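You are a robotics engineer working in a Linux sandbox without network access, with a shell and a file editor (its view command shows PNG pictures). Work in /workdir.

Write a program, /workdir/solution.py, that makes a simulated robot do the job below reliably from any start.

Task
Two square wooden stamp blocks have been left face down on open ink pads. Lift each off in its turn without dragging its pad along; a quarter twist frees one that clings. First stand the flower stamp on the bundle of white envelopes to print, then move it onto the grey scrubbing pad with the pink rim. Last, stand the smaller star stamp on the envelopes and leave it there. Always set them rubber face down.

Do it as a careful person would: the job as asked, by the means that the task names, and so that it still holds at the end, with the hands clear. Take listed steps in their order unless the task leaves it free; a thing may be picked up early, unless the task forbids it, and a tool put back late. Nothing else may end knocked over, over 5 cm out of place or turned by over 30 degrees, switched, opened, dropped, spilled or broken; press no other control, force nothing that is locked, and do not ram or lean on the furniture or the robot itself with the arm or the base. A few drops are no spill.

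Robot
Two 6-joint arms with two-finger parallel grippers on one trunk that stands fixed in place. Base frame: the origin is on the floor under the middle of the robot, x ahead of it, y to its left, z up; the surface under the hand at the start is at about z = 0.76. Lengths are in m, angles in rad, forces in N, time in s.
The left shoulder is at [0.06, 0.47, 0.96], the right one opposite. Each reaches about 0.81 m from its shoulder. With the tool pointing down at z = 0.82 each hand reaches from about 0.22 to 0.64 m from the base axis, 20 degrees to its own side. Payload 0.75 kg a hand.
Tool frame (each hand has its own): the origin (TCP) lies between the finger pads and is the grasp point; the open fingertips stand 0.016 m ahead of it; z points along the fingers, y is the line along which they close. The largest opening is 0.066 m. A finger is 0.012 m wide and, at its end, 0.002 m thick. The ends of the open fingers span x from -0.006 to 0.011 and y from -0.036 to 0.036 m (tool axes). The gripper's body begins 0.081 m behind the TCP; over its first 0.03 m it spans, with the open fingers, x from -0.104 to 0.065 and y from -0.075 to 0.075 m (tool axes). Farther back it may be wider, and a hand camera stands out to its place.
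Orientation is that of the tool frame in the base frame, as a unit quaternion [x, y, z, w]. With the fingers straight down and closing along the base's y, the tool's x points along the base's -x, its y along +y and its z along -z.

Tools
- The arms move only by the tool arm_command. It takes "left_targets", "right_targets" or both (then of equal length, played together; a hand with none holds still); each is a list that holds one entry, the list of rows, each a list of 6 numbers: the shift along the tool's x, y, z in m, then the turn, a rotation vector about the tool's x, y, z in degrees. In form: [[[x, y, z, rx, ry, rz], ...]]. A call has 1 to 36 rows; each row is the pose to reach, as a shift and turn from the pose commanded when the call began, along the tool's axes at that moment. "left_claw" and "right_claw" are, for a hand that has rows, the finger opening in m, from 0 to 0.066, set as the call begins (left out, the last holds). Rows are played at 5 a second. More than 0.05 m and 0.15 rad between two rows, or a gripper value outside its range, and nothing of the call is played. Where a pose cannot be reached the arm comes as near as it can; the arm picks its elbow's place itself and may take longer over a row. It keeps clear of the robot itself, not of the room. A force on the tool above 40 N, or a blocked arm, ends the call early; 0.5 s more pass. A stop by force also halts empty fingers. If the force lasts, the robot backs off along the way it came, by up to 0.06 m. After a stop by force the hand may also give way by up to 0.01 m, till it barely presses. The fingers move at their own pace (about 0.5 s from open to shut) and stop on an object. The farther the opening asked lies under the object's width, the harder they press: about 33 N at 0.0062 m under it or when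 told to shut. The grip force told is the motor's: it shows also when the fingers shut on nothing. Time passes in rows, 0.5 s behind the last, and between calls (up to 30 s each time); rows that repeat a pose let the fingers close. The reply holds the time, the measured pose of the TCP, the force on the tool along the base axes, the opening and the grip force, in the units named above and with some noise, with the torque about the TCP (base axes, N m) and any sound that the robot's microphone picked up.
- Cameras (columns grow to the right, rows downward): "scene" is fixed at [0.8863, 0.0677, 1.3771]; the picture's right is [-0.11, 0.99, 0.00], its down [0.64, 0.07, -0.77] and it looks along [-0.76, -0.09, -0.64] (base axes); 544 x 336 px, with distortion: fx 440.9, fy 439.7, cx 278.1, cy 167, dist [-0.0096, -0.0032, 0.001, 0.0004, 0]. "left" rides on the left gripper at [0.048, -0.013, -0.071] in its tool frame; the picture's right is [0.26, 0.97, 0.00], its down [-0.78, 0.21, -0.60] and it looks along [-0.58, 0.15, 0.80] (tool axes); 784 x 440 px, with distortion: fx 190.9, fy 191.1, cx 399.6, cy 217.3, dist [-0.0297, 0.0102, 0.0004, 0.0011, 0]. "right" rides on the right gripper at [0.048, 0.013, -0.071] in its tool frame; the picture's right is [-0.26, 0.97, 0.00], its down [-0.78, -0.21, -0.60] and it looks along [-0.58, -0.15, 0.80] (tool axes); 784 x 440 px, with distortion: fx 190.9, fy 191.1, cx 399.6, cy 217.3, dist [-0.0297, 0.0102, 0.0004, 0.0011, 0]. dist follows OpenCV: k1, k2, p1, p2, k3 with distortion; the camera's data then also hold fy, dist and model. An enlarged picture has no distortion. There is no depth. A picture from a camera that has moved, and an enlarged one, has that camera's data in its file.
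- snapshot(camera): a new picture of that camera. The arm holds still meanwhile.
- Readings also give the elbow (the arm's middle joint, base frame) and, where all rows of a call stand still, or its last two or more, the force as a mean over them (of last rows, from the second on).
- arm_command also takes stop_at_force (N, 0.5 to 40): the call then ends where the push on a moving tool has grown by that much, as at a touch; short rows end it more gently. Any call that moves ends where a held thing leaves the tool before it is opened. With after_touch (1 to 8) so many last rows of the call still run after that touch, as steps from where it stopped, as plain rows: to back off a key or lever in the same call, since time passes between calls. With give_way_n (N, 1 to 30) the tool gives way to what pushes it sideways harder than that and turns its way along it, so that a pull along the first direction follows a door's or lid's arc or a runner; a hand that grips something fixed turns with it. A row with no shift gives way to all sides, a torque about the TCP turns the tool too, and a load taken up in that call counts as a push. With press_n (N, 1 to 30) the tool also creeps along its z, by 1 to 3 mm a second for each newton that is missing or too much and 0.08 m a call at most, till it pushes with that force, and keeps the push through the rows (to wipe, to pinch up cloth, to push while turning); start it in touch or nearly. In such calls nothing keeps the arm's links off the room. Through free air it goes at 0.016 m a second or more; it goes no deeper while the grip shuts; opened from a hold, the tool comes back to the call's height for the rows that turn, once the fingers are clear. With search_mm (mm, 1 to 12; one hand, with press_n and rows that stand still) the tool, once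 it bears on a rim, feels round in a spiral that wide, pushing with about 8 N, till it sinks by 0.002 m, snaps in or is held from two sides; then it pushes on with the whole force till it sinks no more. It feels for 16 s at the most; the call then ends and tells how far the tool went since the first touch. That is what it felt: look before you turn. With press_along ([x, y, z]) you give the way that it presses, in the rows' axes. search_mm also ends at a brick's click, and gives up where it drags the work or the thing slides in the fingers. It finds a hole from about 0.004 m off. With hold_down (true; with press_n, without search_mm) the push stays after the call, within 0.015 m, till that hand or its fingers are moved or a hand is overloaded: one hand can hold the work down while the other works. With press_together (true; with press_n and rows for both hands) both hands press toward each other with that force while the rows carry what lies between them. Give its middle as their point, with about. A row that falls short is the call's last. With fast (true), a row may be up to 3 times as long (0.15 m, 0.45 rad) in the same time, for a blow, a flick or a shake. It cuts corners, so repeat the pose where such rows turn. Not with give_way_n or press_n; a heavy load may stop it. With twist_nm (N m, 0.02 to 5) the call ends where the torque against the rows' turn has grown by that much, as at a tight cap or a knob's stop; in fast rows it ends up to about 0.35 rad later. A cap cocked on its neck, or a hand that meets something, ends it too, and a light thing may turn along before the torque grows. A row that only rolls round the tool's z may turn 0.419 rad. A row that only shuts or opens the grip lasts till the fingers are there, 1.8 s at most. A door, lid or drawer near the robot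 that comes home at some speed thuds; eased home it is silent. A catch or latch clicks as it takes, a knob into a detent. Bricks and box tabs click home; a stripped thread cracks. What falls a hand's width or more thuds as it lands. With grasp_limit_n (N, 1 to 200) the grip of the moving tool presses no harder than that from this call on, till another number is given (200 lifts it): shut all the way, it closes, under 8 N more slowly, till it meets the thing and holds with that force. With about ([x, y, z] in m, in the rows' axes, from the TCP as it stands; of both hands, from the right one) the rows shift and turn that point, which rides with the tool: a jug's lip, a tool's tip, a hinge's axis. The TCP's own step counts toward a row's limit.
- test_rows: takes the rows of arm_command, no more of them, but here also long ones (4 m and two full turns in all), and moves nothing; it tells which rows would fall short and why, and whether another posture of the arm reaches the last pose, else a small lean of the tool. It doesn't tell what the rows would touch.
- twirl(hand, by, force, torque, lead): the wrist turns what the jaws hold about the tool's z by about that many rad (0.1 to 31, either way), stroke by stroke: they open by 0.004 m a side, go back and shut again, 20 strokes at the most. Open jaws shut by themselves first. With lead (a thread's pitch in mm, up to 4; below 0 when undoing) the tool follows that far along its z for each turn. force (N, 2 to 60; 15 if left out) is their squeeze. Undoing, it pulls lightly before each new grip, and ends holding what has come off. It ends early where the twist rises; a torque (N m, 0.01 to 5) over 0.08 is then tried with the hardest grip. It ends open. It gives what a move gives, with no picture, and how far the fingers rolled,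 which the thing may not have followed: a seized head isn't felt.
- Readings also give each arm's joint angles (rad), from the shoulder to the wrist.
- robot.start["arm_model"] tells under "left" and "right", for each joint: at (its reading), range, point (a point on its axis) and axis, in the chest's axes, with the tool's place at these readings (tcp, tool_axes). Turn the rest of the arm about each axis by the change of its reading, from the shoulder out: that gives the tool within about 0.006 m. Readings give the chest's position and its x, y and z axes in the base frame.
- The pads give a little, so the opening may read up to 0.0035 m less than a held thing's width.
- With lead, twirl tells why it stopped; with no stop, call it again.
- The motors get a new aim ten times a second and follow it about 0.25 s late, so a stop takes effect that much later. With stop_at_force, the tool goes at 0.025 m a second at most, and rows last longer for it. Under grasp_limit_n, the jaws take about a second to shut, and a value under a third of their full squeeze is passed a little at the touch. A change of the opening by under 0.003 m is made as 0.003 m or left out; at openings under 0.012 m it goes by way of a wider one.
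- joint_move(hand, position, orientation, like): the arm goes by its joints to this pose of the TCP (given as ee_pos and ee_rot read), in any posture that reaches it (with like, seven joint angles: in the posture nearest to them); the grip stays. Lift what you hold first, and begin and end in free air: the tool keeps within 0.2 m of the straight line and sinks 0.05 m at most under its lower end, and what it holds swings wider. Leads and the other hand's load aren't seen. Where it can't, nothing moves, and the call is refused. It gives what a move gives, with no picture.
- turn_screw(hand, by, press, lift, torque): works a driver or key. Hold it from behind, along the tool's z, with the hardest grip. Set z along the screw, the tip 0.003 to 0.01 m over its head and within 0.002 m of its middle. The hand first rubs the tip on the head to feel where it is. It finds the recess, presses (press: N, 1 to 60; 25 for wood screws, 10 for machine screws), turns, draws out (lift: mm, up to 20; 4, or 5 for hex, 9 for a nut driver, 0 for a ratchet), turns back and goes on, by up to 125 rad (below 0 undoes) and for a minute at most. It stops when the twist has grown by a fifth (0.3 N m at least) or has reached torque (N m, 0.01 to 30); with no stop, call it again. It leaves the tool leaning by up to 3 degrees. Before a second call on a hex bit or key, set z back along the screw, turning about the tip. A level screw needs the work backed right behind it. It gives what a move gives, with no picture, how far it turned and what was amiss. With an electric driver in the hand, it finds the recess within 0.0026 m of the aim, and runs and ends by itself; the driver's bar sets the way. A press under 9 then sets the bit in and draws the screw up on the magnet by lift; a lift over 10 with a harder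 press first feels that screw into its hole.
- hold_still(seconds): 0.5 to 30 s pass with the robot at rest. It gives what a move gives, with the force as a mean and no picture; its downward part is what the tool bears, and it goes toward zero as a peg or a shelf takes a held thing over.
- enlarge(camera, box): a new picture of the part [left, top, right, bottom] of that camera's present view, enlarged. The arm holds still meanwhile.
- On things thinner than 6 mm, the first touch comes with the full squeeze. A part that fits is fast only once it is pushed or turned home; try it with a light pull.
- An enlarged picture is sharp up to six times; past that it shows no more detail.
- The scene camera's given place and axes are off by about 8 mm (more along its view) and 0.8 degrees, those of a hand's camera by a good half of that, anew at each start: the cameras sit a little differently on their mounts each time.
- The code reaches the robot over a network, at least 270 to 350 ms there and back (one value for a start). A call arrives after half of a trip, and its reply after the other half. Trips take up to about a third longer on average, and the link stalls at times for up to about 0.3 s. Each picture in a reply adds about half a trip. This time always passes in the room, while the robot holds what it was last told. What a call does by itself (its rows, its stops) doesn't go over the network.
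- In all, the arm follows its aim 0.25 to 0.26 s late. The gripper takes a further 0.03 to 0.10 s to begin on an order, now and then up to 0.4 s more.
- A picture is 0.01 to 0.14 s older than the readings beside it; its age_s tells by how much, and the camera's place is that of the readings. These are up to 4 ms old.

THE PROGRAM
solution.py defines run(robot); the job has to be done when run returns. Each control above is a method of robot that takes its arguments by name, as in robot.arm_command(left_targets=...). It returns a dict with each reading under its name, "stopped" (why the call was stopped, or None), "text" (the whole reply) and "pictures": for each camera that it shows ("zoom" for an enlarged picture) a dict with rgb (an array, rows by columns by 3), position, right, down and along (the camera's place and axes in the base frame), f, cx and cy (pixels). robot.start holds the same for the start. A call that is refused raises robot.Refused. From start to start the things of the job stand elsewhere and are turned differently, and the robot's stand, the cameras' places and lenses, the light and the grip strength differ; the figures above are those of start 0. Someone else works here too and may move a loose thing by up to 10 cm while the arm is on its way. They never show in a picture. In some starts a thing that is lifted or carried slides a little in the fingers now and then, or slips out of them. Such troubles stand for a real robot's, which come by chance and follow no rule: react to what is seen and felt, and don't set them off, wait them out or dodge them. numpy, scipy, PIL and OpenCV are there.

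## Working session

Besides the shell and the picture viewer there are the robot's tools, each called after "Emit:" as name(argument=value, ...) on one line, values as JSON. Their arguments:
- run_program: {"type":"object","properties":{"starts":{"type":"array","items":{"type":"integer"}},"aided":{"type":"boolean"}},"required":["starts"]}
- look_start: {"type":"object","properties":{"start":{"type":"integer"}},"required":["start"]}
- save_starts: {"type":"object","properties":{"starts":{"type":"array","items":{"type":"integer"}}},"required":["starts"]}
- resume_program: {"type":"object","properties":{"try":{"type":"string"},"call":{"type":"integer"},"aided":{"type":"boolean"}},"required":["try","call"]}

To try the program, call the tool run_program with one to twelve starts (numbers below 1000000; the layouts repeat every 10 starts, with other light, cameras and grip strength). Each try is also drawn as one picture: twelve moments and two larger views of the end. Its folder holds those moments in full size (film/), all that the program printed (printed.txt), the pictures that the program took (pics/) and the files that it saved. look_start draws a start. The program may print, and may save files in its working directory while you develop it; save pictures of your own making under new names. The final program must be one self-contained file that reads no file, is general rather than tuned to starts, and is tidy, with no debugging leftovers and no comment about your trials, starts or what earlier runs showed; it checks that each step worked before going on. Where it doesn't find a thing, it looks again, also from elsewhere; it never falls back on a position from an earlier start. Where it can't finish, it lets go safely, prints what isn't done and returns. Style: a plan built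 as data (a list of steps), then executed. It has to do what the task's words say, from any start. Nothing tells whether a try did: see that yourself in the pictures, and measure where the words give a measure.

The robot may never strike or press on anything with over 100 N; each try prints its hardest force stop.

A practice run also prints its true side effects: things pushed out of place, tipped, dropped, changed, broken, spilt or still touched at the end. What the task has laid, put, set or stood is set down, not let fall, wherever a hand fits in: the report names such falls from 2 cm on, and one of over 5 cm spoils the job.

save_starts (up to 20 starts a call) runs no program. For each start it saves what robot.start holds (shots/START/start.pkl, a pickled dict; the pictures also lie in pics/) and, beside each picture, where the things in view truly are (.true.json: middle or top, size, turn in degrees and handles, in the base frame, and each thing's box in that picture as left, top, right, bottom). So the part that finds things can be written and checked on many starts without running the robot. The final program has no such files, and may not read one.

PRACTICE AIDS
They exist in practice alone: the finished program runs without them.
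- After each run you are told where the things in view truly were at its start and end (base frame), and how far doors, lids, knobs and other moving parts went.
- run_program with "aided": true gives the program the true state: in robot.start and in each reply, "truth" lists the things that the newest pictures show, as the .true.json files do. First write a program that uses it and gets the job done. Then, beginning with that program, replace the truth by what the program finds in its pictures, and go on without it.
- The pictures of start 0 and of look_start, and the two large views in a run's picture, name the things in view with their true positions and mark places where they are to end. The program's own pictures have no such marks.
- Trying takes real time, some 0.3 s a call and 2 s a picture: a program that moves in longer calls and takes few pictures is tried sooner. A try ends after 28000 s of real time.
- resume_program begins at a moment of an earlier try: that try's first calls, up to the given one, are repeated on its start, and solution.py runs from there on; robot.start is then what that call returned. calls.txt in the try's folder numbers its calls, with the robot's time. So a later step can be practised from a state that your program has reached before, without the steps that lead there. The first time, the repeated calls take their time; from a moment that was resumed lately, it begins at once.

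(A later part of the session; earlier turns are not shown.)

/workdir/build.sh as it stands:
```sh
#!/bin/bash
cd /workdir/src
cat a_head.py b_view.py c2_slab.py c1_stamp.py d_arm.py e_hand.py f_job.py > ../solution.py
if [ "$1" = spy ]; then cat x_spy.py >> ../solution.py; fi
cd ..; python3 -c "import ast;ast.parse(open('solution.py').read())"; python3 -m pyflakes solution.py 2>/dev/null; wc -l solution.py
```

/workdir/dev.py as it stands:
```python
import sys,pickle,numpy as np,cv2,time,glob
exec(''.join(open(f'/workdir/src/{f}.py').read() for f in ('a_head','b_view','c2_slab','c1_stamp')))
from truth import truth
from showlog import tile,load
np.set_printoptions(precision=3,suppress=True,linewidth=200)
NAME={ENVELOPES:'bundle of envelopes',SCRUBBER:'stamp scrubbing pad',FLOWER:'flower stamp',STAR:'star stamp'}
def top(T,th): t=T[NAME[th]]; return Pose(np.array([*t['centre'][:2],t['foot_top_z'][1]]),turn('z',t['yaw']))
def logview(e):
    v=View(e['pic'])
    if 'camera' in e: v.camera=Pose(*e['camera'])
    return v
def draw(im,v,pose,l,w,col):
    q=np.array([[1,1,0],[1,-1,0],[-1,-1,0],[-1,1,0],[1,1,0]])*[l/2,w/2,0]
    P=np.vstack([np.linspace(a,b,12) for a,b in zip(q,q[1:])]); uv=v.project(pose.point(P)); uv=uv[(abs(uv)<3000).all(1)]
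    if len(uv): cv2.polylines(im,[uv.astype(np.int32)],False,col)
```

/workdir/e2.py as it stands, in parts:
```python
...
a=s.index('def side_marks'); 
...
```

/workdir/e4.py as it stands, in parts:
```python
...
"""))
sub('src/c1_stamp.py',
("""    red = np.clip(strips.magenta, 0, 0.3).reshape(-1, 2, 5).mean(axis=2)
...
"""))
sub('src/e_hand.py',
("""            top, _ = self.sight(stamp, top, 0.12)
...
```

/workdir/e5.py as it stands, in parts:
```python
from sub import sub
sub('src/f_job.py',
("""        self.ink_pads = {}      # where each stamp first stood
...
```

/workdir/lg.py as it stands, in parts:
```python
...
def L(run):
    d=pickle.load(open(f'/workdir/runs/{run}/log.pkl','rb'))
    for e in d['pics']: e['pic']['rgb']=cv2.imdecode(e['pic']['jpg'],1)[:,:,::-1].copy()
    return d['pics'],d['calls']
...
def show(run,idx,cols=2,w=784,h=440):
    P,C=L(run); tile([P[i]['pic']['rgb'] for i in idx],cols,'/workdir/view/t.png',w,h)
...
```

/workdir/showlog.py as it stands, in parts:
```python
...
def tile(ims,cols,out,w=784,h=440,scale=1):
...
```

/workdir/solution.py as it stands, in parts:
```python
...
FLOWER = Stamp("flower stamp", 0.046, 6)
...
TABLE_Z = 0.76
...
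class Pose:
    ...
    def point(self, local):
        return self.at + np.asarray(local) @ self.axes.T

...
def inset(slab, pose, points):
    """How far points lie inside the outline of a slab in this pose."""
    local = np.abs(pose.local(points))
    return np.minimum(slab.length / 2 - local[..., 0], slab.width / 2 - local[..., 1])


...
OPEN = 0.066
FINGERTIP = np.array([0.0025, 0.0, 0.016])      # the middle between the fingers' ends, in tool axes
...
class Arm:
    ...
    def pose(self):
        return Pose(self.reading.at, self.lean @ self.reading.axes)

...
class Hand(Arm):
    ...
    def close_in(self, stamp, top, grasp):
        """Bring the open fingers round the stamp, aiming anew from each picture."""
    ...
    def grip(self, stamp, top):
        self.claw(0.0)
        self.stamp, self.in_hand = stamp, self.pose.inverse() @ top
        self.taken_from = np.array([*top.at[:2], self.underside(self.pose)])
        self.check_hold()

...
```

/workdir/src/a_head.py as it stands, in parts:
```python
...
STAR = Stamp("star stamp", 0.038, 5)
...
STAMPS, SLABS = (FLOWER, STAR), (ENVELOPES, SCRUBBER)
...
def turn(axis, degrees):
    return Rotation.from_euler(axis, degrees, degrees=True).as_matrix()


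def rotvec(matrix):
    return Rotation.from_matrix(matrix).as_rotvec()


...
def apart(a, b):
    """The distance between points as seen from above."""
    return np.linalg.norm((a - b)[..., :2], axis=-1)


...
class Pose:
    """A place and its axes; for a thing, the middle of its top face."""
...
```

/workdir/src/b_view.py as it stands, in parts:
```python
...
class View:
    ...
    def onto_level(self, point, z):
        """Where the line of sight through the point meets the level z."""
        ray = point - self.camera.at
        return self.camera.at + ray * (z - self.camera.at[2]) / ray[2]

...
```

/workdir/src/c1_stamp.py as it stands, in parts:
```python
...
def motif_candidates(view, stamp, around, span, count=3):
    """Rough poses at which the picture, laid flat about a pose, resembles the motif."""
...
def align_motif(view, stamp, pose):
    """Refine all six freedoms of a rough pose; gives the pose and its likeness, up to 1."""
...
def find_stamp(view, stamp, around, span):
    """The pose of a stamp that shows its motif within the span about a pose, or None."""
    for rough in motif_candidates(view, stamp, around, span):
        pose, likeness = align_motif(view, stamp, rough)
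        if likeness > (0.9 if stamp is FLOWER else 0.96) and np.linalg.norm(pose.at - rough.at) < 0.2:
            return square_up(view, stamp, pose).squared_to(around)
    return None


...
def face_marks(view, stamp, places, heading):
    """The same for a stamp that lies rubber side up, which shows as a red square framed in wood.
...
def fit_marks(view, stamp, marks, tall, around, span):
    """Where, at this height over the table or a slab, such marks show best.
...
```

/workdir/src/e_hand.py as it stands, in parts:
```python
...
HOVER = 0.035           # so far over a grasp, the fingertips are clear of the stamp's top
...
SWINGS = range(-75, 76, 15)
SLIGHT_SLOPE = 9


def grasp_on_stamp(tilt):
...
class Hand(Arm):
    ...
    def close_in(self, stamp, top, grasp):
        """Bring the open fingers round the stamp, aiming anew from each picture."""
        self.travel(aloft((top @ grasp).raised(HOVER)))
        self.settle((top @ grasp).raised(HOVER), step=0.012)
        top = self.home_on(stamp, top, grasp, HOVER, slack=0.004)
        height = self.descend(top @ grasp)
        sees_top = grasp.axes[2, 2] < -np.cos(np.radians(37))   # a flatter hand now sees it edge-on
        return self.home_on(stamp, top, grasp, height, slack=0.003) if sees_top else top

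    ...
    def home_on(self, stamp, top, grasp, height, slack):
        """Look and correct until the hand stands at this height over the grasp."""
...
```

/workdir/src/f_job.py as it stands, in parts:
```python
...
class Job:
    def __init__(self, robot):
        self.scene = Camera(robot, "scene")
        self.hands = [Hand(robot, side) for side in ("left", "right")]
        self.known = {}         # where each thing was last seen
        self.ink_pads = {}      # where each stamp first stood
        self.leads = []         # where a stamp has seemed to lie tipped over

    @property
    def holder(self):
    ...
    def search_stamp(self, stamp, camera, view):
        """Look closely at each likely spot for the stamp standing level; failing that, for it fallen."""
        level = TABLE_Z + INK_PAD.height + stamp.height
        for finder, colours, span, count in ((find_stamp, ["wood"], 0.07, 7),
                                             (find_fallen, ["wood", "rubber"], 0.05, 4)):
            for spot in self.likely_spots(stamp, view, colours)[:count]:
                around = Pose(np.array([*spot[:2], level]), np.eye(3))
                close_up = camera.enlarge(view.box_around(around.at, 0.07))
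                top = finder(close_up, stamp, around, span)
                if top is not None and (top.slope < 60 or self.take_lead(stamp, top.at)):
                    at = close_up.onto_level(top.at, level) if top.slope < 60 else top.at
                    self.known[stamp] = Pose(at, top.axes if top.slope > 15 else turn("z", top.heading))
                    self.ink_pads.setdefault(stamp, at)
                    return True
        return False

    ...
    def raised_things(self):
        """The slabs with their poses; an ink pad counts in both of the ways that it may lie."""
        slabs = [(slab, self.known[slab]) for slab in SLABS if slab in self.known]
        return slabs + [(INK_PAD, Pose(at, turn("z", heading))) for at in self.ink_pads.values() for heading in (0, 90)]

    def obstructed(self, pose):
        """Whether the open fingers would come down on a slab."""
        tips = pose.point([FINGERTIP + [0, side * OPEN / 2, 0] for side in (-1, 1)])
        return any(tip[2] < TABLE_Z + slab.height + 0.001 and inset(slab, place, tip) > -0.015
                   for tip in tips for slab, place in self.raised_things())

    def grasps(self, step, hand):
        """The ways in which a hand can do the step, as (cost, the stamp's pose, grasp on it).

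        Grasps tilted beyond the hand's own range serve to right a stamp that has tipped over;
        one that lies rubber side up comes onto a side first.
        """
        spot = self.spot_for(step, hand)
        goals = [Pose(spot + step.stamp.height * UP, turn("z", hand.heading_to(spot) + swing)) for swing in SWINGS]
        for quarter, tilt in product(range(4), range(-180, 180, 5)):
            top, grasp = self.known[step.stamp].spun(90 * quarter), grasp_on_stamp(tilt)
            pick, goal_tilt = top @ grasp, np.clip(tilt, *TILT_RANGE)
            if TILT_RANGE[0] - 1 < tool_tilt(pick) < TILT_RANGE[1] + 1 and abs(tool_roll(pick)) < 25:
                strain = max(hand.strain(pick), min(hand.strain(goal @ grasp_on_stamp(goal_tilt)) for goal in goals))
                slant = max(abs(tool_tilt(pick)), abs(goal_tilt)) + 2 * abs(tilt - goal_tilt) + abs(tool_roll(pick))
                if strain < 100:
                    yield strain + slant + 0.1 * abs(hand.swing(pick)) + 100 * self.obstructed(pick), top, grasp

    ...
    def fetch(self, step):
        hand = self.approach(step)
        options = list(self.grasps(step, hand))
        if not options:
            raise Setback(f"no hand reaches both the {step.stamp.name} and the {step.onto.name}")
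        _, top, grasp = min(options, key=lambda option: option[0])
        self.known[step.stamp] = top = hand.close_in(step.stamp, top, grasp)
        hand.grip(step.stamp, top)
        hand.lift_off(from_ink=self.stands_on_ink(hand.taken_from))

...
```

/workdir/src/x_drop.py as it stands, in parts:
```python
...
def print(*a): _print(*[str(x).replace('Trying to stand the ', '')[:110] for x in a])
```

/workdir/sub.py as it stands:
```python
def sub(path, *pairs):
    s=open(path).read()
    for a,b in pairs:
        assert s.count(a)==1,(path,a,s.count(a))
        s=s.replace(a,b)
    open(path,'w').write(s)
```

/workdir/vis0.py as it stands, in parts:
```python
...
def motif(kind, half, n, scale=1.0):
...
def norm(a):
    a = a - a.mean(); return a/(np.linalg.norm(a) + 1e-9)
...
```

Emit:
resume_program(try="016_start48", call=126, aided=true)

```text
start 48: the program ran to its end; ended at 1598 s after 400 calls; force stops 0; side effects: stamp star tipped; star stamp was let fall 4 cm into its place; picture: runs/018_start48/film.png
truly, at the start (base frame, m): flower stamp middle [0.47, 0.17, 0.787], turned -90.0 degrees; bundle of envelopes middle [0.317, 0.179, 0.767], turned 118.0 degrees; stamp scrubbing pad middle [0.384, -0.178, 0.767], turned 83.0 degrees; star stamp middle [0.48, 0.04, 0.787], turned -90.0 degrees; blue ink pad middle [0.47, 0.17, 0.768], turned -90.0 degrees; red ink pad middle [0.48, 0.04, 0.768], turned -90.0 degrees; ink roller middle [0.567, -0.17, 0.767], turned -90.0 degrees; white card with a blue corner middle [0.589, 0.277, 0.761], its own corners [[0.52, 0.331, 0.76], [0.519, 0.223, 0.76], [0.659, 0.222, 0.76], [0.659, 0.33, 0.76]], 100% lying open; blending tool for blue ink middle [0.603, 0.194, 0.773],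 turned -84.0 degrees; blue foam pad middle [0.642, 0.199, 0.779], turned -84.0 degrees; rubber roller middle [0.635, -0.17, 0.776], turned to 1.8 degrees (shut 0.0, open 360.0); craft heat tool middle [0.596, -0.285, 0.785], turned -90.0 degrees; heat tool switch middle [0.655, -0.286, 0.815], turned to -12.0 degrees (shut -12.0, open 12.0)
truly, at the end (base frame, m): 
truly, parts that move: rubber roller turns from 0 (shut) to 360 (open) degrees: 1.8 at the start, 1.8 to 1.8 on the way, 1.8 at the end; heat tool switch turns from -12 (shut) to 12 (open) degrees: -12 at the start, -12 to -12 on the way, -12 at the end
resumed; start has ['stopped', 'text', 'clock', 'chest position', 'chest axes', 'truth', 'pictures', 'arm_model']
Trying to stand the star stamp on the envelopes: the left hand does not see the star stamp where it was.
Trying to stand the star stamp on the envelopes: the left hand does not see the star stamp where it was.
Trying to stand the star stamp on the envelopes: the left hand does not see the star stamp where it was.
Trying to stand the star stamp on the envelopes: the left hand does not see the star stamp where it was.
Trying to stand the star stamp on the envelopes: the left hand does not see the star stamp where it was.
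Trying to stand the star stamp on the envelopes: the left hand does not see the star stamp where it was.
Trying to stand the star stamp on the envelopes: the left hand does not see the star stamp where it was.
Trying to stand the star stamp on the envelopes: no camera finds the star stamp.
Not done: stand the star stamp on the envelopes.
```

```bash
cd /workdir && python3 lg.py 018_start48 0 130 | cut -c1-120 | grep -v "search_stamp/enlarge" | head -50; python3 -c "
from lg import *
show('018_start48',list(range(3,19)),4,390,241)"
```

```text
0 search pic3 scene  
12 locate/search pic15 scene  
23 iewpoints/make_room_for/park/travel/anchor joint_move  
24 viewpoints/make_room_for/park/travel/glide l [319,330,1020] w66 miss[-1,0,0]  
25 locate/search pic26 scene  
33 fetch/approach/calibrate pic34 left  
34 fetch/approach/go_to_see/travel/glide l [383,28,869] w66 miss[-1,1,-1]  
35 fetch/approach/sight pic35 left  
36 fetch/approach/sight/enlarge/enlarge pic36 left zoom  
37 fetch/close_in/travel/glide l [384,63,869] w66 miss[-1,0,-1]  
38 fetch/close_in/settle l [383,63,818] w66 miss[-2,0,0]  
39 fetch/close_in/settle l [387,62,819] w66 miss[0,0,1]  
40 fetch/close_in/home_on/sight pic37 left  
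41 tch/close_in/home_on/sight/enlarge/enlarge pic38 left zoom  
42 recover/rise_to/glide l [386,63,871] w66 miss[0,1,1]  
43 locate/search pic39 scene  
52 fetch/approach/go_to_see/travel/glide l [389,27,876] w66 miss[-1,1,-1]  
53 fetch/approach/sight pic48 left  
54 fetch/approach/sight/enlarge/enlarge pic49 left zoom  
55 fetch/close_in/travel/glide l [384,63,870] w66 miss[-2,1,0]  
56 fetch/close_in/settle l [383,62,817] w66 miss[-2,0,-1]  
57 fetch/close_in/home_on/sight pic50 left  
58 tch/close_in/home_on/sight/enlarge/enlarge pic51 left zoom  
59 recover/rise_to/glide l [382,62,871] w66 miss[-2,0,1]  
60 locate/search pic52 scene  
69 fetch/approach/go_to_see/travel/glide l [389,28,876] w66 miss[-1,2,-1]  
70 fetch/approach/sight pic61 left  
71 fetch/approach/sight/enlarge/enlarge pic62 left zoom  
72 fetch/close_in/travel/glide l [384,63,870] w66 miss[-1,0,0]  
73 fetch/close_in/settle l [383,62,818] w66 miss[-2,0,0]  
74 fetch/close_in/settle l [386,62,817] w66 miss[0,-1,-1]  
75 fetch/close_in/home_on/sight pic63 left  
76 tch/close_in/home_on/sight/enlarge/enlarge pic64 left zoom  
77 recover/rise_to/glide l [386,63,871] w66 miss[0,1,1]  
78 locate/search pic65 scene  
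90 viewpoints/make_room_for/park/travel/glide l [319,331,1019] w66 miss[-1,1,-1]  
91 locate/search pic77 scene  
100 locate/viewpoints/go_to_see/travel/glide l [391,58,960] w66 miss[-1,1,-1]  
101 locate/search pic86 left  
106 fetch/approach/go_to_see/travel/glide l [400,48,875] w66 miss[-1,1,0]  
107 fetch/approach/sight pic91 left  
108 fetch/approach/sight/enlarge/enlarge pic92 left zoom  
109 fetch/close_in/travel/glide l [383,62,870] w66 miss[-1,0,0]  
110 fetch/close_in/settle l [382,63,818] w66 miss[-2,0,0]  
111 fetch/close_in/home_on/sight pic93 left  
112 tch/close_in/home_on/sight/enlarge/enlarge pic94 left zoom  
113 recover/rise_to/glide l [382,63,871] w66 miss[-1,0,1]  
114 locate/search pic95 scene  
126 viewpoints/make_room_for/park/travel/glide l [319,331,1020] w66 miss[-1,1,0]  
127 locate/search pic107 scene  
```

View /workdir/view/t.png

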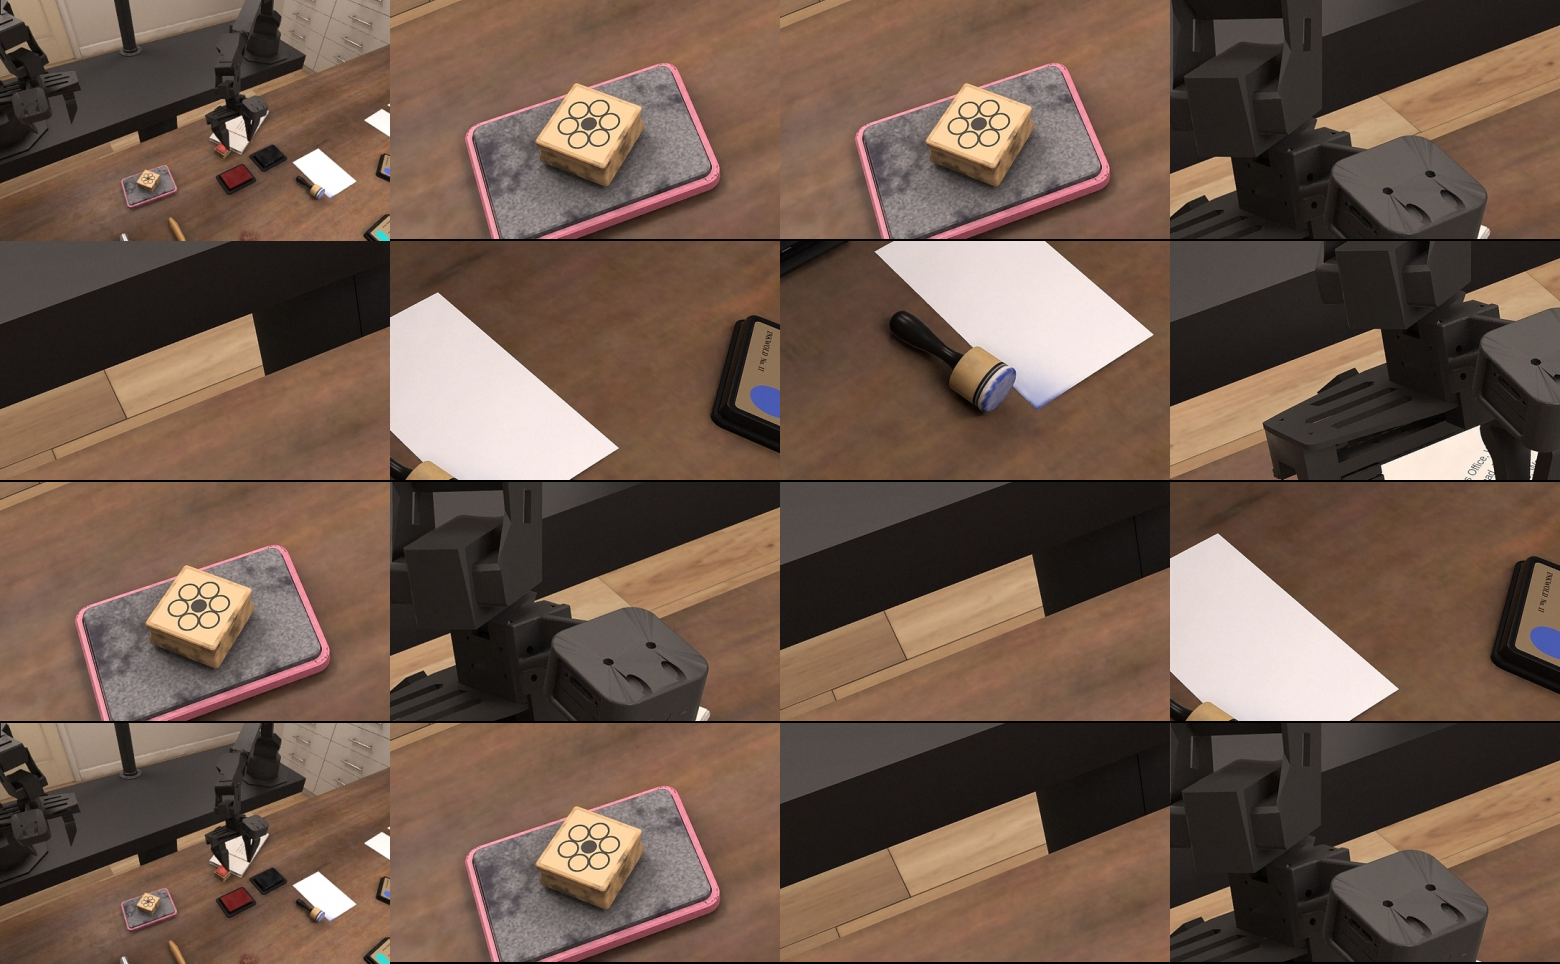

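```bash
cd /workdir && cat > t22.py <<'E'
from lg import *
P,C=L('018_start48'); ims=[]
for i in (36,38,51,64):
    v=logview(P[i]); t=P[i]['truth']['star stamp']; c=np.array(t['centre']); a=Pose(c,np.eye(3))
    p,h,e,f=fit_marks(v,STAR,face_marks,STAR.height,a,.05); ed,_=face_marks(v,STAR,p[None],h)
    print(i,((p-c)*1e3).round(),h,ed.round(2),round(f,2),t['yaw'],np.degrees(rotvec(P[i]['lean'])).round(1))
    im=P[i]['pic']['rgb'].copy(); draw(im,v,Pose(p,turn('z',h)),.032,.032,(0,255,0)); ims.append(im)
tile(ims,2,'/workdir/view/t.png',784,440)
E
python3 t22.py
```

```text
Traceback (most recent call last):
  File "/workdir/t22.py", line 4, in <module>
    v=logview(P[i]); t=P[i]['truth']['star stamp']; c=np.array(t['centre']); a=Pose(c,np.eye(3))
                       ~~~~~~~~~~~~~^^^^^^^^^^^^^^
KeyError: 'star stamp'
```

View /workdir/view/t.png

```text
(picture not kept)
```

```bash
cd /workdir && sed -i "s/t=P\[i\]\['truth'\]\['star stamp'\]/t=dict(centre=[.384,.062,.772],yaw=-70)/" t22.py && python3 t22.py
```

```text
36 [ 4.  1. 12.] 108 [[0.89 0.98 0.97 0.96]] 0.85 -70 [0. 0. 0.]
38 [-7. -9. 27.] 21 [[0.65 0.82 0.01 0.04]] 0.92 -70 [0. 0. 0.]
51 [  9. -49.  12.] 84 [[0.12 0.08 0.12 0.09]] 1.0 -70 [0. 0. 0.]
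64 [ -8. -10.  27.] 18 [[0.79 0.82 0.06 0.11]] 0.82 -70 [0. 0. 0.]
```

View /workdir/view/t.png

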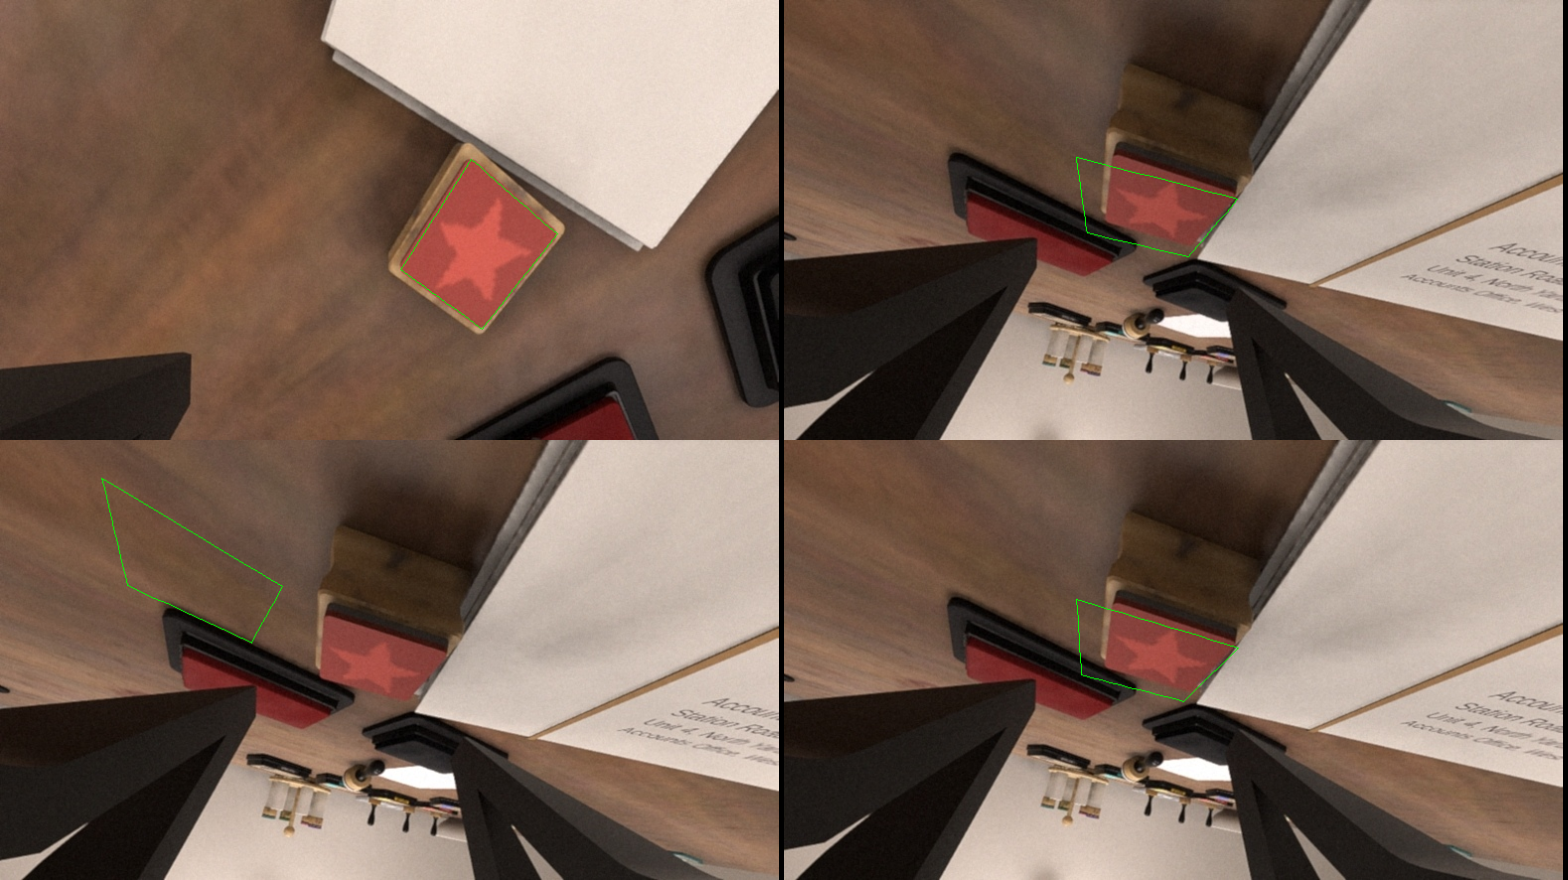

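```bash
cd /workdir && cat > e6.py <<'E'
from sub import sub
sub('src/e_hand.py',
('''        """Bring the open fingers round the stamp, aiming anew from each picture."""
''','''        """Bring the open fingers round the stamp, aiming anew from each picture that shows its motif."""
'''),
("""        top = self.home_on(stamp, top, grasp, HOVER, slack=0.004)
""","""        if top.slope < TIPPED_SLOPE:
            top = self.home_on(stamp, top, grasp, HOVER, slack=0.004)
"""),
("""SLIGHT_SLOPE = 9
""","""SLIGHT_SLOPE = 9
TIPPED_SLOPE = 60
"""))
sub('src/f_job.py',
("(top.slope < 60 or self","(top.slope < TIPPED_SLOPE or self"),
("if top.slope < 60 else top.at","if top.slope < TIPPED_SLOPE else top.at"))
E
python3 e6.py && ./build.sh spy && echo 'PLAN = PLAN[2:]' >> solution.py; awk 'length>120{print FILENAME": "FNR}' src/[a-f]*.py
```

```text
1433 solution.py
```

Emit:
resume_program(try="016_start48", call=126, aided=true)

```text
start 48: the program ran to its end; ended at 1296 s after 329 calls; force stops 0; side effects: stamp star tipped; star stamp was let fall 4 cm into its place; picture: runs/019_start48/film.png
truly, at the start (base frame, m): flower stamp middle [0.47, 0.17, 0.787], turned -90.0 degrees; bundle of envelopes middle [0.317, 0.179, 0.767], turned 118.0 degrees; stamp scrubbing pad middle [0.384, -0.178, 0.767], turned 83.0 degrees; star stamp middle [0.48, 0.04, 0.787], turned -90.0 degrees; blue ink pad middle [0.47, 0.17, 0.768], turned -90.0 degrees; red ink pad middle [0.48, 0.04, 0.768], turned -90.0 degrees; ink roller middle [0.567, -0.17, 0.767], turned -90.0 degrees; white card with a blue corner middle [0.589, 0.277, 0.761], its own corners [[0.52, 0.331, 0.76], [0.519, 0.223, 0.76], [0.659, 0.222, 0.76], [0.659, 0.33, 0.76]],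 100% lying open; blending tool for blue ink middle [0.603, 0.194, 0.773], turned -84.0 degrees; blue foam pad middle [0.642, 0.199, 0.779], turned -84.0 degrees; rubber roller middle [0.635, -0.17, 0.776], turned to 1.8 degrees (shut 0.0, open 360.0); craft heat tool middle [0.596, -0.285, 0.785], turned -90.0 degrees; heat tool switch middle [0.655, -0.286, 0.815], turned to -12.0 degrees (shut -12.0, open 12.0)
truly, at the end (base frame, m): flower stamp middle [0.384, -0.176, 0.786], turned -143.0 degrees; bundle of envelopes middle [0.337, 0.165, 0.767], turned 117.0 degrees; stamp scrubbing pad middle [0.383, -0.178, 0.767], turned 83.0 degrees; star stamp middle [0.393, 0.046, 0.772], turned -63.0 degrees; embosser lever middle [0.568, -0.49, 0.875], turned to -0.0 degrees (shut 0.0, open 33.0); blue ink pad middle [0.47, 0.171, 0.768], turned -90.0 degrees; craft heat tool middle [0.596, -0.285, 0.785], turned -90.0 degrees; white card with a blue corner middle [0.589, 0.277, 0.761], its own corners [[0.52, 0.331, 0.76], [0.519, 0.223, 0.76], [0.659, 0.222, 0.76], [0.659, 0.33, 0.76]], 100% lying open; ink roller middle [0.567, -0.17, 0.767], turned -90.0 degrees; heat tool switch middle [0.655, -0.286, 0.815], turned to -12.0 degrees (shut -12.0, open 12.0); seal embosser middle [0.587, -0.49, 0.803], turned -90.0 degrees; blending tool for blue ink middle [0.603, 0.194, 0.773], turned -84.0 degrees; embosser die middle [0.61, -0.49, 0.783], slid to -0.0 (shut 0.0, open 0.008); red ink pad middle [0.483, 0.042, 0.768], turned -92.0 degrees; blue foam pad middle [0.642, 0.199, 0.779], turned -84.0 degrees; rubber roller middle [0.635, -0.17, 0.776], turned to 1.8 degrees (shut 0.0, open 360.0)
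truly, parts that move: rubber roller turns from 0 (shut) to 360 (open) degrees: 1.8 at the start, 1.8 to 1.8 on the way, 1.8 at the end; heat tool switch turns from -12 (shut) to 12 (open) degrees: -12 at the start, -12 to -12 on the way, -12 at the end; embosser lever turns from 0 (shut) to 33 (open) degrees: -0 at the start, -0 to -0 on the way, -0 at the end; embosser die slides from 0 (shut) to 8 (open) mm: -0 at the start, -0 to -0 on the way, -0 at the end; mister trigger turns from 0 (shut) to 22 (open) degrees: -0 at the start, -0 to -0 on the way, -0 at the end
resumed; start has ['stopped', 'text', 'clock', 'chest position', 'chest axes', 'truth', 'pictures', 'arm_model']
Trying to stand the star stamp on the envelopes: the fingers come down on something.
Trying to stand the star stamp on the envelopes: the fingers come down on something.
Trying to stand the star stamp on the envelopes: the fingers come down on something.
Trying to stand the star stamp on the envelopes: the fingers come down on something.
Trying to stand the star stamp on the envelopes: the fingers come down on something.
Trying to stand the star stamp on the envelopes: the fingers come down on something.
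Trying to stand the star stamp on the envelopes: the fingers come down on something.
Trying to stand the star stamp on the envelopes: the right hand does not see the star stamp where it was.
Trying to stand the star stamp on the envelopes: the left hand does not see the star stamp where it was.
Trying to stand the star stamp on the envelopes: the right hand does not see the star stamp where it was.
Not done: stand the star stamp on the envelopes.
```

```bash
cd /workdir && python3 lg.py 019_start48 24 330 | cut -c1-150 | grep "descend\|S\[\|E\[" | head -40
```

```text
40 fetch/close_in/descend/settle l [386,60,794] w66 miss[1,-3,11]  F[384,-176,786] -143/0 S[384,61,772] -66/180 E[320,177,767] 117/0 P[383,-178,767] 8
41 fetch/close_in/descend/settle l [386,59,794] w66 miss[2,-5,14]  
57 fetch/close_in/descend/settle l [389,58,794] w66 miss[2,-2,11]  S[385,59,772] -63/180 E[322,175,767] 117/0 
58 fetch/close_in/descend/settle l [388,58,794] w66 miss[2,-3,14]  
74 fetch/close_in/descend/settle l [388,57,794] w66 miss[0,-1,11]  E[324,173,767] 117/0 
75 fetch/close_in/descend/settle l [389,56,794] w66 miss[1,-4,14]  S[387,57,772] -63/180 
91 fetch/close_in/descend/settle l [390,54,794] w66 miss[0,-1,11]  S[388,55,772] -63/180 E[327,171,767] 117/0 
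92 fetch/close_in/descend/settle l [391,53,794] w66 miss[2,-3,14]  E[329,170,767] 117/0 
93 recover/rise_to/glide l [390,53,872] w66 miss[-1,0,2]  S[389,53,772] -63/180 
130 fetch/close_in/descend/settle l [391,50,794] w66 miss[1,-3,11]  
131 fetch/close_in/descend/settle l [391,50,794] w66 miss[1,-6,14]  
167 fetch/close_in/descend/settle l [392,50,794] w66 miss[1,-2,11]  S[390,51,772] -63/180 E[332,168,767] 117/0 
168 fetch/close_in/descend/settle l [392,49,794] w66 miss[2,-4,14]  
205 fetch/close_in/descend/settle l [394,46,794] w66 miss[1,-4,11]  S[393,46,772] -63/180 E[337,164,767] 117/0 
206 fetch/close_in/descend/settle l [393,46,794] w66 miss[2,-6,14]  
```

```bash
cd /workdir && cat > e7.py <<'E'
from sub import sub
sub('src/f_job.py',
('''    def obstructed(self, pose):
        """Whether the open fingers would come down on a slab."""
        tips = pose.point([FINGERTIP + [0, side * OPEN / 2, 0] for side in (-1, 1)])
        return any(tip[2] < TABLE_Z + slab.height + 0.001 and inset(slab, place, tip) > -0.015
                   for tip in tips for slab, place in self.raised_things())
''','''    def hindrance(self, pose):
        """The cost of open fingers that come down on or near a slab, or along a line that has just failed."""
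        tips = pose.point([FINGERTIP + [0, side * OPEN / 2, 0] for side in (-1, 1)])
        intrusions = [inset(slab, place, tip) + 0.015 for tip in tips for slab, place in self.raised_things()
                      if tip[2] < TABLE_Z + slab.height + 0.001]
        failures = sum(abs(pose.axes[:, 1] @ tried.axes[:, 1]) > 0.7 for tried in self.tried)
        return np.interp(max(intrusions, default=0.0), [0, 0.005, 0.03], [0, 60, 160]) + 25 * failures
'''),
("100 * self.obstructed(pick)","self.hindrance(pick)"),
("""        self.leads = []         # where a stamp has seemed to lie tipped over
""","""        self.leads = []         # where a stamp has seemed to lie tipped over
        self.tried = []         # the hand's pose in each grasp since the last one that held
"""),
("""        self.known[step.stamp] = top = hand.close_in(step.stamp, top, grasp)
        hand.grip(step.stamp, top)
""","""        self.tried.append(top @ grasp)
        self.known[step.stamp] = top = hand.close_in(step.stamp, top, grasp)
        hand.grip(step.stamp, top)
        self.tried.clear()
"""))
E
python3 e7.py && ./build.sh spy && echo 'PLAN = PLAN[2:]' >> solution.py; awk 'length>120{print FILENAME": "FNR}' src/[a-f]*.py
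```

```text
1438 solution.py
```

Emit:
resume_program(try="016_start48", call=126, aided=true)

```text
start 48: the program ran to its end; ended at 645 s after 155 calls; force stops 0; side effects: none; picture: runs/020_start48/film.png
truly, at the start (base frame, m): flower stamp middle [0.47, 0.17, 0.787], turned -90.0 degrees; bundle of envelopes middle [0.317, 0.179, 0.767], turned 118.0 degrees; stamp scrubbing pad middle [0.384, -0.178, 0.767], turned 83.0 degrees; star stamp middle [0.48, 0.04, 0.787], turned -90.0 degrees; blue ink pad middle [0.47, 0.17, 0.768], turned -90.0 degrees; red ink pad middle [0.48, 0.04, 0.768], turned -90.0 degrees; ink roller middle [0.567, -0.17, 0.767], turned -90.0 degrees; white card with a blue corner middle [0.589, 0.277, 0.761], its own corners [[0.52, 0.331, 0.76], [0.519, 0.223, 0.76], [0.659, 0.222, 0.76], [0.659, 0.33, 0.76]], 100% lying open; blending tool for blue ink middle [0.603, 0.194, 0.773], turned -84.0 degrees; blue foam pad middle [0.642, 0.199, 0.779], turned -84.0 degrees; rubber roller middle [0.635, -0.17, 0.776], turned to 1.8 degrees (shut 0.0, open 360.0); craft heat tool middle [0.596, -0.285, 0.785], turned -90.0 degrees; heat tool switch middle [0.655, -0.286, 0.815], turned to -12.0 degrees (shut -12.0, open 12.0)
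truly, at the end (base frame, m): flower stamp middle [0.384, -0.176, 0.786], turned -143.0 degrees; bundle of envelopes middle [0.32, 0.179, 0.767], turned 117.0 degrees; stamp scrubbing pad middle [0.383, -0.178, 0.767], turned 83.0 degrees; star stamp middle [0.307, 0.197, 0.786], turned 46.0 degrees; embosser lever middle [0.568, -0.49, 0.875], turned to -0.0 degrees (shut 0.0, open 33.0); blue ink pad middle [0.47, 0.171, 0.768], turned -90.0 degrees; white card with a blue corner middle [0.589, 0.277, 0.761], its own corners [[0.52, 0.331, 0.76], [0.519, 0.223, 0.76], [0.659, 0.222, 0.76], [0.659, 0.33, 0.76]], 100% lying open; craft heat tool middle [0.596, -0.285, 0.785], turned -90.0 degrees; ink roller middle [0.567, -0.17, 0.767], turned -90.0 degrees; heat tool switch middle [0.655, -0.286, 0.815], turned to -12.0 degrees (shut -12.0, open 12.0); blending tool for blue ink middle [0.603, 0.194, 0.773], turned -84.0 degrees; seal embosser middle [0.587, -0.49, 0.803], turned -90.0 degrees; embosser die middle [0.61, -0.49, 0.783], slid to -0.0 (shut 0.0, open 0.008); red ink pad middle [0.483, 0.042, 0.768], turned -92.0 degrees; blue foam pad middle [0.642, 0.199, 0.779], turned -84.0 degrees; rubber roller middle [0.635, -0.17, 0.776], turned to 1.8 degrees (shut 0.0, open 360.0)
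truly, parts that move: rubber roller turns from 0 (shut) to 360 (open) degrees: 1.8 at the start, 1.8 to 1.8 on the way, 1.8 at the end; heat tool switch turns from -12 (shut) to 12 (open) degrees: -12 at the start, -12 to -12 on the way, -12 at the end; embosser lever turns from 0 (shut) to 33 (open) degrees: -0 at the start, -0 to -0 on the way, -0 at the end; embosser die slides from 0 (shut) to 8 (open) mm: -0 at the start, -0 to -0 on the way, -0 at the end
resumed; start has ['stopped', 'text', 'clock', 'chest position', 'chest axes', 'truth', 'pictures', 'arm_model']
Trying to stand the star stamp on the envelopes: the fingers come down on something.
Trying to stand the star stamp on the envelopes: the star stamp does not stand squarely on the envelopes.
Trying to stand the star stamp on the envelopes: the left hand does not see the star stamp where it was.
Trying to stand the star stamp on the envelopes: the left hand does not see the star stamp where it was.
Done: both stamps stand where they should.
```

```bash
cd /workdir && ./build.sh && python3 lg.py 020_start48 55 160 | cut -c1-130 | grep "sight\|S\[\|go_to_see\|locate/search " | head -50
```

```text
1390 solution.py
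58 fetch/approach/go_to_see/travel/glide l [392,24,876] w66 miss[0,1,-1]  
59 fetch/approach/sight pic52 left  
60 fetch/approach/sight/enlarge/enlarge pic53 left zoom  
64 fetch/grip/claw l [390,65,785] w37  S[391,64,772] -63/179 
66 fetch/lift_off/lift_to/rise_to/glide l [388,67,794] w37 miss[-1,2,-1]  S[390,65,781] -63/179 
68 deliver/carry/lift_to/rise_to/glide l [388,68,826] w37 miss[-1,1,0]  S[389,66,814] -63/179 E[320,179,767] 117/0 
69 deliver/carry/glide l [317,153,833] w37 miss[0,-1,2]  S[306,160,825] -49/120 
71 deliver/carry/glide l [332,179,834] w37 miss[1,0,3]  S[321,185,826] -45/120 
73 deliver/touch_down/settle l [330,179,813] w37 miss[-1,0,-1] Fz5  S[319,185,804] -45/119 
74 deliver/touch_down l [330,179,805] w37 miss[-1,0,4] Fz12  S[319,185,796] -46/119 
76 deliver/release/claw l [330,179,805] w66  S[326,177,793] 135/90 
78 deliver/check_standing/sight pic58 left  
79 liver/check_standing/sight/enlarge/enlarge pic59 left zoom  
80 locate/search pic60 scene  
91 locate/search pic70 scene  
99 fetch/approach/go_to_see/travel/glide l [340,132,873] w66 miss[-1,2,-2]  S[295,213,789] 133/4 
100 fetch/approach/sight pic78 left  S[283,225,786] 133/0 
101 fetch/approach/sight/enlarge/enlarge pic79 left zoom  S[280,229,786] 133/0 
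102 locate/search pic80 scene  
112 fetch/approach/go_to_see/travel/glide l [298,182,894] w66 miss[-1,1,0]  
113 fetch/approach/sight pic90 left  
114 fetch/approach/sight/enlarge/enlarge pic91 left zoom  
117 fetch/close_in/home_on/sight pic92 left  
119 fetch/close_in/home_on/sight pic93 left  
120 tch/close_in/home_on/sight/enlarge/enlarge pic94 left zoom  
122 locate/search pic95 scene  
124 fetch/approach/go_to_see/travel/glide l [283,192,900] w66 miss[-1,0,0]  
125 fetch/approach/sight pic97 left  
128 fetch/close_in/home_on/sight pic98 left  
130 fetch/close_in/home_on/sight pic99 left  
132 fetch/close_in/home_on/sight pic100 left  
135 fetch/lift_off/lift_to/rise_to/glide l [282,234,806] w37 miss[0,0,0]  S[278,229,796] 133/1 
137 deliver/carry/lift_to/rise_to/glide l [282,234,824] w37 miss[0,0,0]  S[278,230,814] 133/1 
138 deliver/carry/glide l [320,185,824] w37 miss[-2,-1,0]  S[315,185,815] 46/0 
140 deliver/carry/glide l [312,198,824] w37 miss[0,0,0]  S[307,199,814] 46/0 
142 deliver/touch_down/settle l [312,196,806] w37 miss[-1,1,1] Fz5  S[307,197,797] 46/0 
143 deliver/touch_down l [312,196,796] w37 miss[-1,1,2] Fz11  S[307,196,786] 46/0 
148 deliver/check_standing/sight pic105 left  
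150 still_stands/locate/search pic106 scene  
```

```bash
cd /workdir && python3 lg.py 020_start48 112 122 | cut -c1-130; python3 -c "
from lg import *
show('020_start48',[90,92,93,94],2,600,337)
P,C=L('020_start48'); print([np.degrees(rotvec(P[i]['lean'])).round(1) for i in (78,90,92,93,97,98,99)], P[90]['mount'])"
```

```text
112 fetch/approach/go_to_see/travel/glide l [298,182,894] w66 miss[-1,1,0]  
113 fetch/approach/sight pic90 left  
114 fetch/approach/sight/enlarge/enlarge pic91 left zoom  
115 fetch/close_in/travel/glide l [285,229,870] w66 miss[-2,0,0]  
116 fetch/close_in/settle l [286,229,830] w66 miss[-1,0,1]  
117 fetch/close_in/home_on/sight pic92 left  
118 fetch/close_in/descend/settle l [284,229,796] w66 miss[0,0,0]  
119 fetch/close_in/home_on/sight pic93 left  
120 tch/close_in/home_on/sight/enlarge/enlarge pic94 left zoom  
121 recover/rise_to/glide l [283,229,870] w66 miss[-1,0,0]  
122 locate/search pic95 scene  
[array([0., 0., 0.]), array([0., 0., 0.]), array([-2.3,  0.9,  0. ]), array([-1.7,  0.4, -0. ]), array([-1.7,  0.4, -0. ]), array([-3. , -1.1, -0. ]), array([-0.5, -0.2, -0. ])] [-0.003  0.003  0.007]
```

View /workdir/view/t.png

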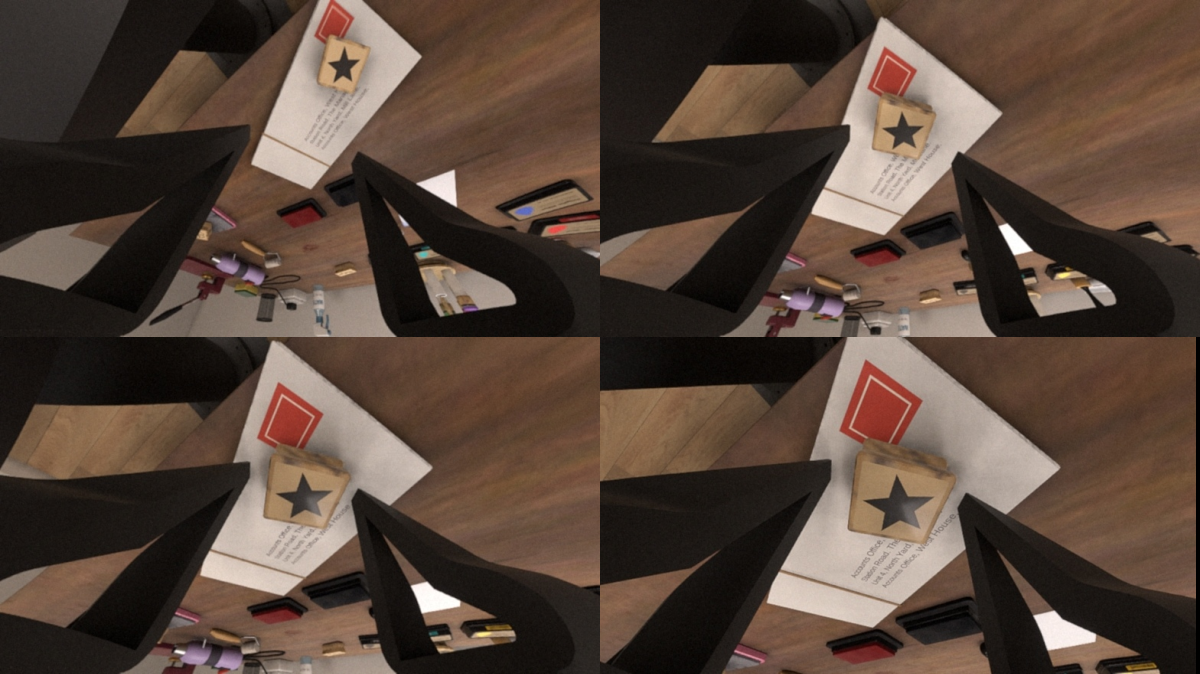

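```bash
cd /workdir && cat t10.py | head -30; cat > t23.py <<'E'
from lg import *
P,C=L('020_start48')
for i in (90,92,93,94,99,100):
    v=logview(P[i]); T=P[i]['truth']; a=top(T,STAR)
    print(i,[(round(l,3),((p.at-a.at)*1e3).round().tolist(),round(p.slope)) for p,l in (align_motif(v,STAR,r) for r in motif_candidates(v,STAR,a,.12))])
E
python3 t23.py
```

```text
from lg import *
bad=0;n=0
for run in sorted(glob.glob('runs/009*')):
    P,C=L(run[5:]); out=[]
    for i,e in enumerate(P):
        if 'sight' in e['tag'] or 'load' in e['tag']:
            v=logview(e); h=e['cam']; S=e['state']; tool=Pose(np.array(S[h+'_ee_pos']),e['lean']@Rotation.from_quat(S[h+'_ee_rot']).as_matrix())
            st=min(STAMPS,key=lambda s:apart(top(e['truth'],s).at,tool.at)); t=top(e['truth'],st)
            p=find_stamp(v,st,t,.04 if 'load' in e['tag'] else .12); n+=1
            if p is None: bad+=1; out.append(f'[{i} none]'); continue
            if 'load' in e['tag']:
                tips=p.local(tool.point([FINGERTIP+[x,y*st.side/2,0] for x in (-.0051,.0051) for y in (-1,1)]))
                out.append(f"{h[0]}{tool.slope-180:.0f}:{(tips[:,2].min()+.024)*1e3:.1f}/{(p.at-t.at)[2]*1e3:.0f}")
    print(run[9:],*out)
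print(bad,n)
90 [(0.989, [6.0, 5.0, -1.0], 1), (0.464, [118.0, -24.0, -21.0], 38), (0.494, [-26.0, 7.0, -10.0], 31)]
92 [(0.993, [2.0, 2.0, -1.0], 1), (0.579, [50.0, 25.0, -8.0], 32), (0.442, [-23.0, -49.0, -26.0], 35)]
93 [(0.954, [2.0, 2.0, -0.0], 1), (0.542, [21.0, 27.0, 1.0], 18), (0.422, [47.0, 57.0, -16.0], 17)]
94 [(0.954, [2.0, 2.0, -0.0], 1), (0.532, [22.0, 27.0, -2.0], 20), (0.535, [-27.0, -19.0, -10.0], 31)]
99 [(0.993, [2.0, 4.0, -2.0], 1), (0.547, [51.0, -18.0, -25.0], 34), (0.495, [-39.0, -19.0, 23.0], 10)]
100 [(0.993, [1.0, 3.0, -1.0], 0), (0.544, [-24.0, 33.0, -15.0], 17), (0.493, [-41.0, -18.0, 5.0], 18)]
```

```bash
cd /workdir && cat > t24.py <<'E'
from lg import *
from multiprocessing import Pool
def work(run):
    P,C=L(run); out=[]; seen=set()
    for i,e in enumerate(P[:130]):
        if e['cam']!='scene' and not e['zoom'] and ('sight' in e['tag'] or 'load' in e['tag']) or e['zoom']:
            if not all(NAME[s] in e['truth'] for s in STAMPS): continue
            v=logview(e)
            if e['zoom']:
                key=(e['cam'],round(e['pic']['cx']/60),round(e['pic']['cy']/60),i//25)
                if key in seen: continue
                seen.add(key)
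                c=v.onto_level(v.camera.point([*((v.size/2-v.centre)/v.focal),1]),TABLE_Z+.039); a=Pose(c,np.eye(3)); span=.07
            else:
                tool=np.array(e['state'][e['cam']+'_ee_pos']); a=top(e['truth'],min(STAMPS,key=lambda s:apart(top(e['truth'],s).at,tool))); span=.12
            st=STAR; t=top(e['truth'],st); tl=e['truth'][NAME[st]].get('tilt',0)
            for r in motif_candidates(v,st,a,span):
                p,l=align_motif(v,st,r)
                if l>.8 and np.linalg.norm(p.at-r.at)<.2: out.append((run,i,e['cam'][0]+'z'*e['zoom'],round(l,3),round(apart(v.onto_level(p.at,t.at[2]),t.at)*1e3),round((p.at-t.at)[2]*1e3),round(p.slope),tl))
    return out
runs=[r[5:] for r in sorted(glob.glob('runs/01[256]*'))]; cv2.setNumThreads(1)
with Pool(2) as p: R=[o for x in p.map(work,runs,1) for o in x]
pickle.dump(R,open('/tmp/R.pkl','wb'))
print(len(R),np.histogram([r[3] for r in R],[.8,.85,.9,.93,.96,.98,1])[0])
for r in sorted(R,key=lambda r:-r[3]):
    if .87<r[3]<.965: print(r[0][1:3]+r[0][9:],*r[1:],end='; ')
E
time python3 t24.py
```

```text
248 [  2   3   2  14  33 194]
1535 22 l 0.963 12 -1 1 0; 1214 37 l 0.961 6 2 1 1; 127 15 l 0.961 6 3 1 0; 1530 65 l 0.96 5 -1 0 0; 1530 66 l 0.96 5 0 0 0; 1214 38 l 0.959 6 3 1 0; 1644 87 l 0.956 8 5 1 0; 1644 88 l 0.954 9 6 1 0; 1228 15 l 0.953 8 0 0 0; 1537 101 l 0.952 9 -6 0 0; 1537 102 l 0.952 9 -6 0 0; 1214 36 l 0.949 10 5 1 0; 1225 16 l 0.949 12 1 1 0; 1214 35 l 0.948 9 4 0 0; 1648 33 r 0.947 24 -1 0 0; 1221 51 l 0.946 14 2 0 0; 1221 32 l 0.945 13 0 1 0; 1648 18 l 0.94 2 -6 0 0; 1536 23 l 0.938 5 -4 1 0; 1648 24 l 0.925 4 -3 0 0; 1537 77 r 0.908 14 -3 0 0; 1537 68 l 0.899 9 2 1 0; 1648 23 l 0.899 6 -2 0 0; 
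real	4m17.423s
user	8m11.143s
sys	0m1.953s
```

```bash
cd /workdir && python3 - <<'E'
from sub import sub
sub('src/c1_stamp.py',("likeness > (0.9 if stamp is FLOWER else 0.96)","likeness > 0.89"))
E
./build.sh && awk 'length>120{print FILENAME": "FNR}' solution.py; python3 -m pycodestyle --max-line-length=120 solution.py 2>&1 | head; grep -n "truth\|pickle\|open(\|print(" solution.py; cp -r src old/src_v21; cp solution.py old/solution_v21.py
```

```text
1390 solution.py
python3.13: No module named pycodestyle
1346:                print(f"Trying to {leg}: {setback}.")
1366:                    print(f"While withdrawing: {setback}.")
1388:        print(f"Not done: {step}.")
1390:        print("Done: both stamps stand where they should.")
```

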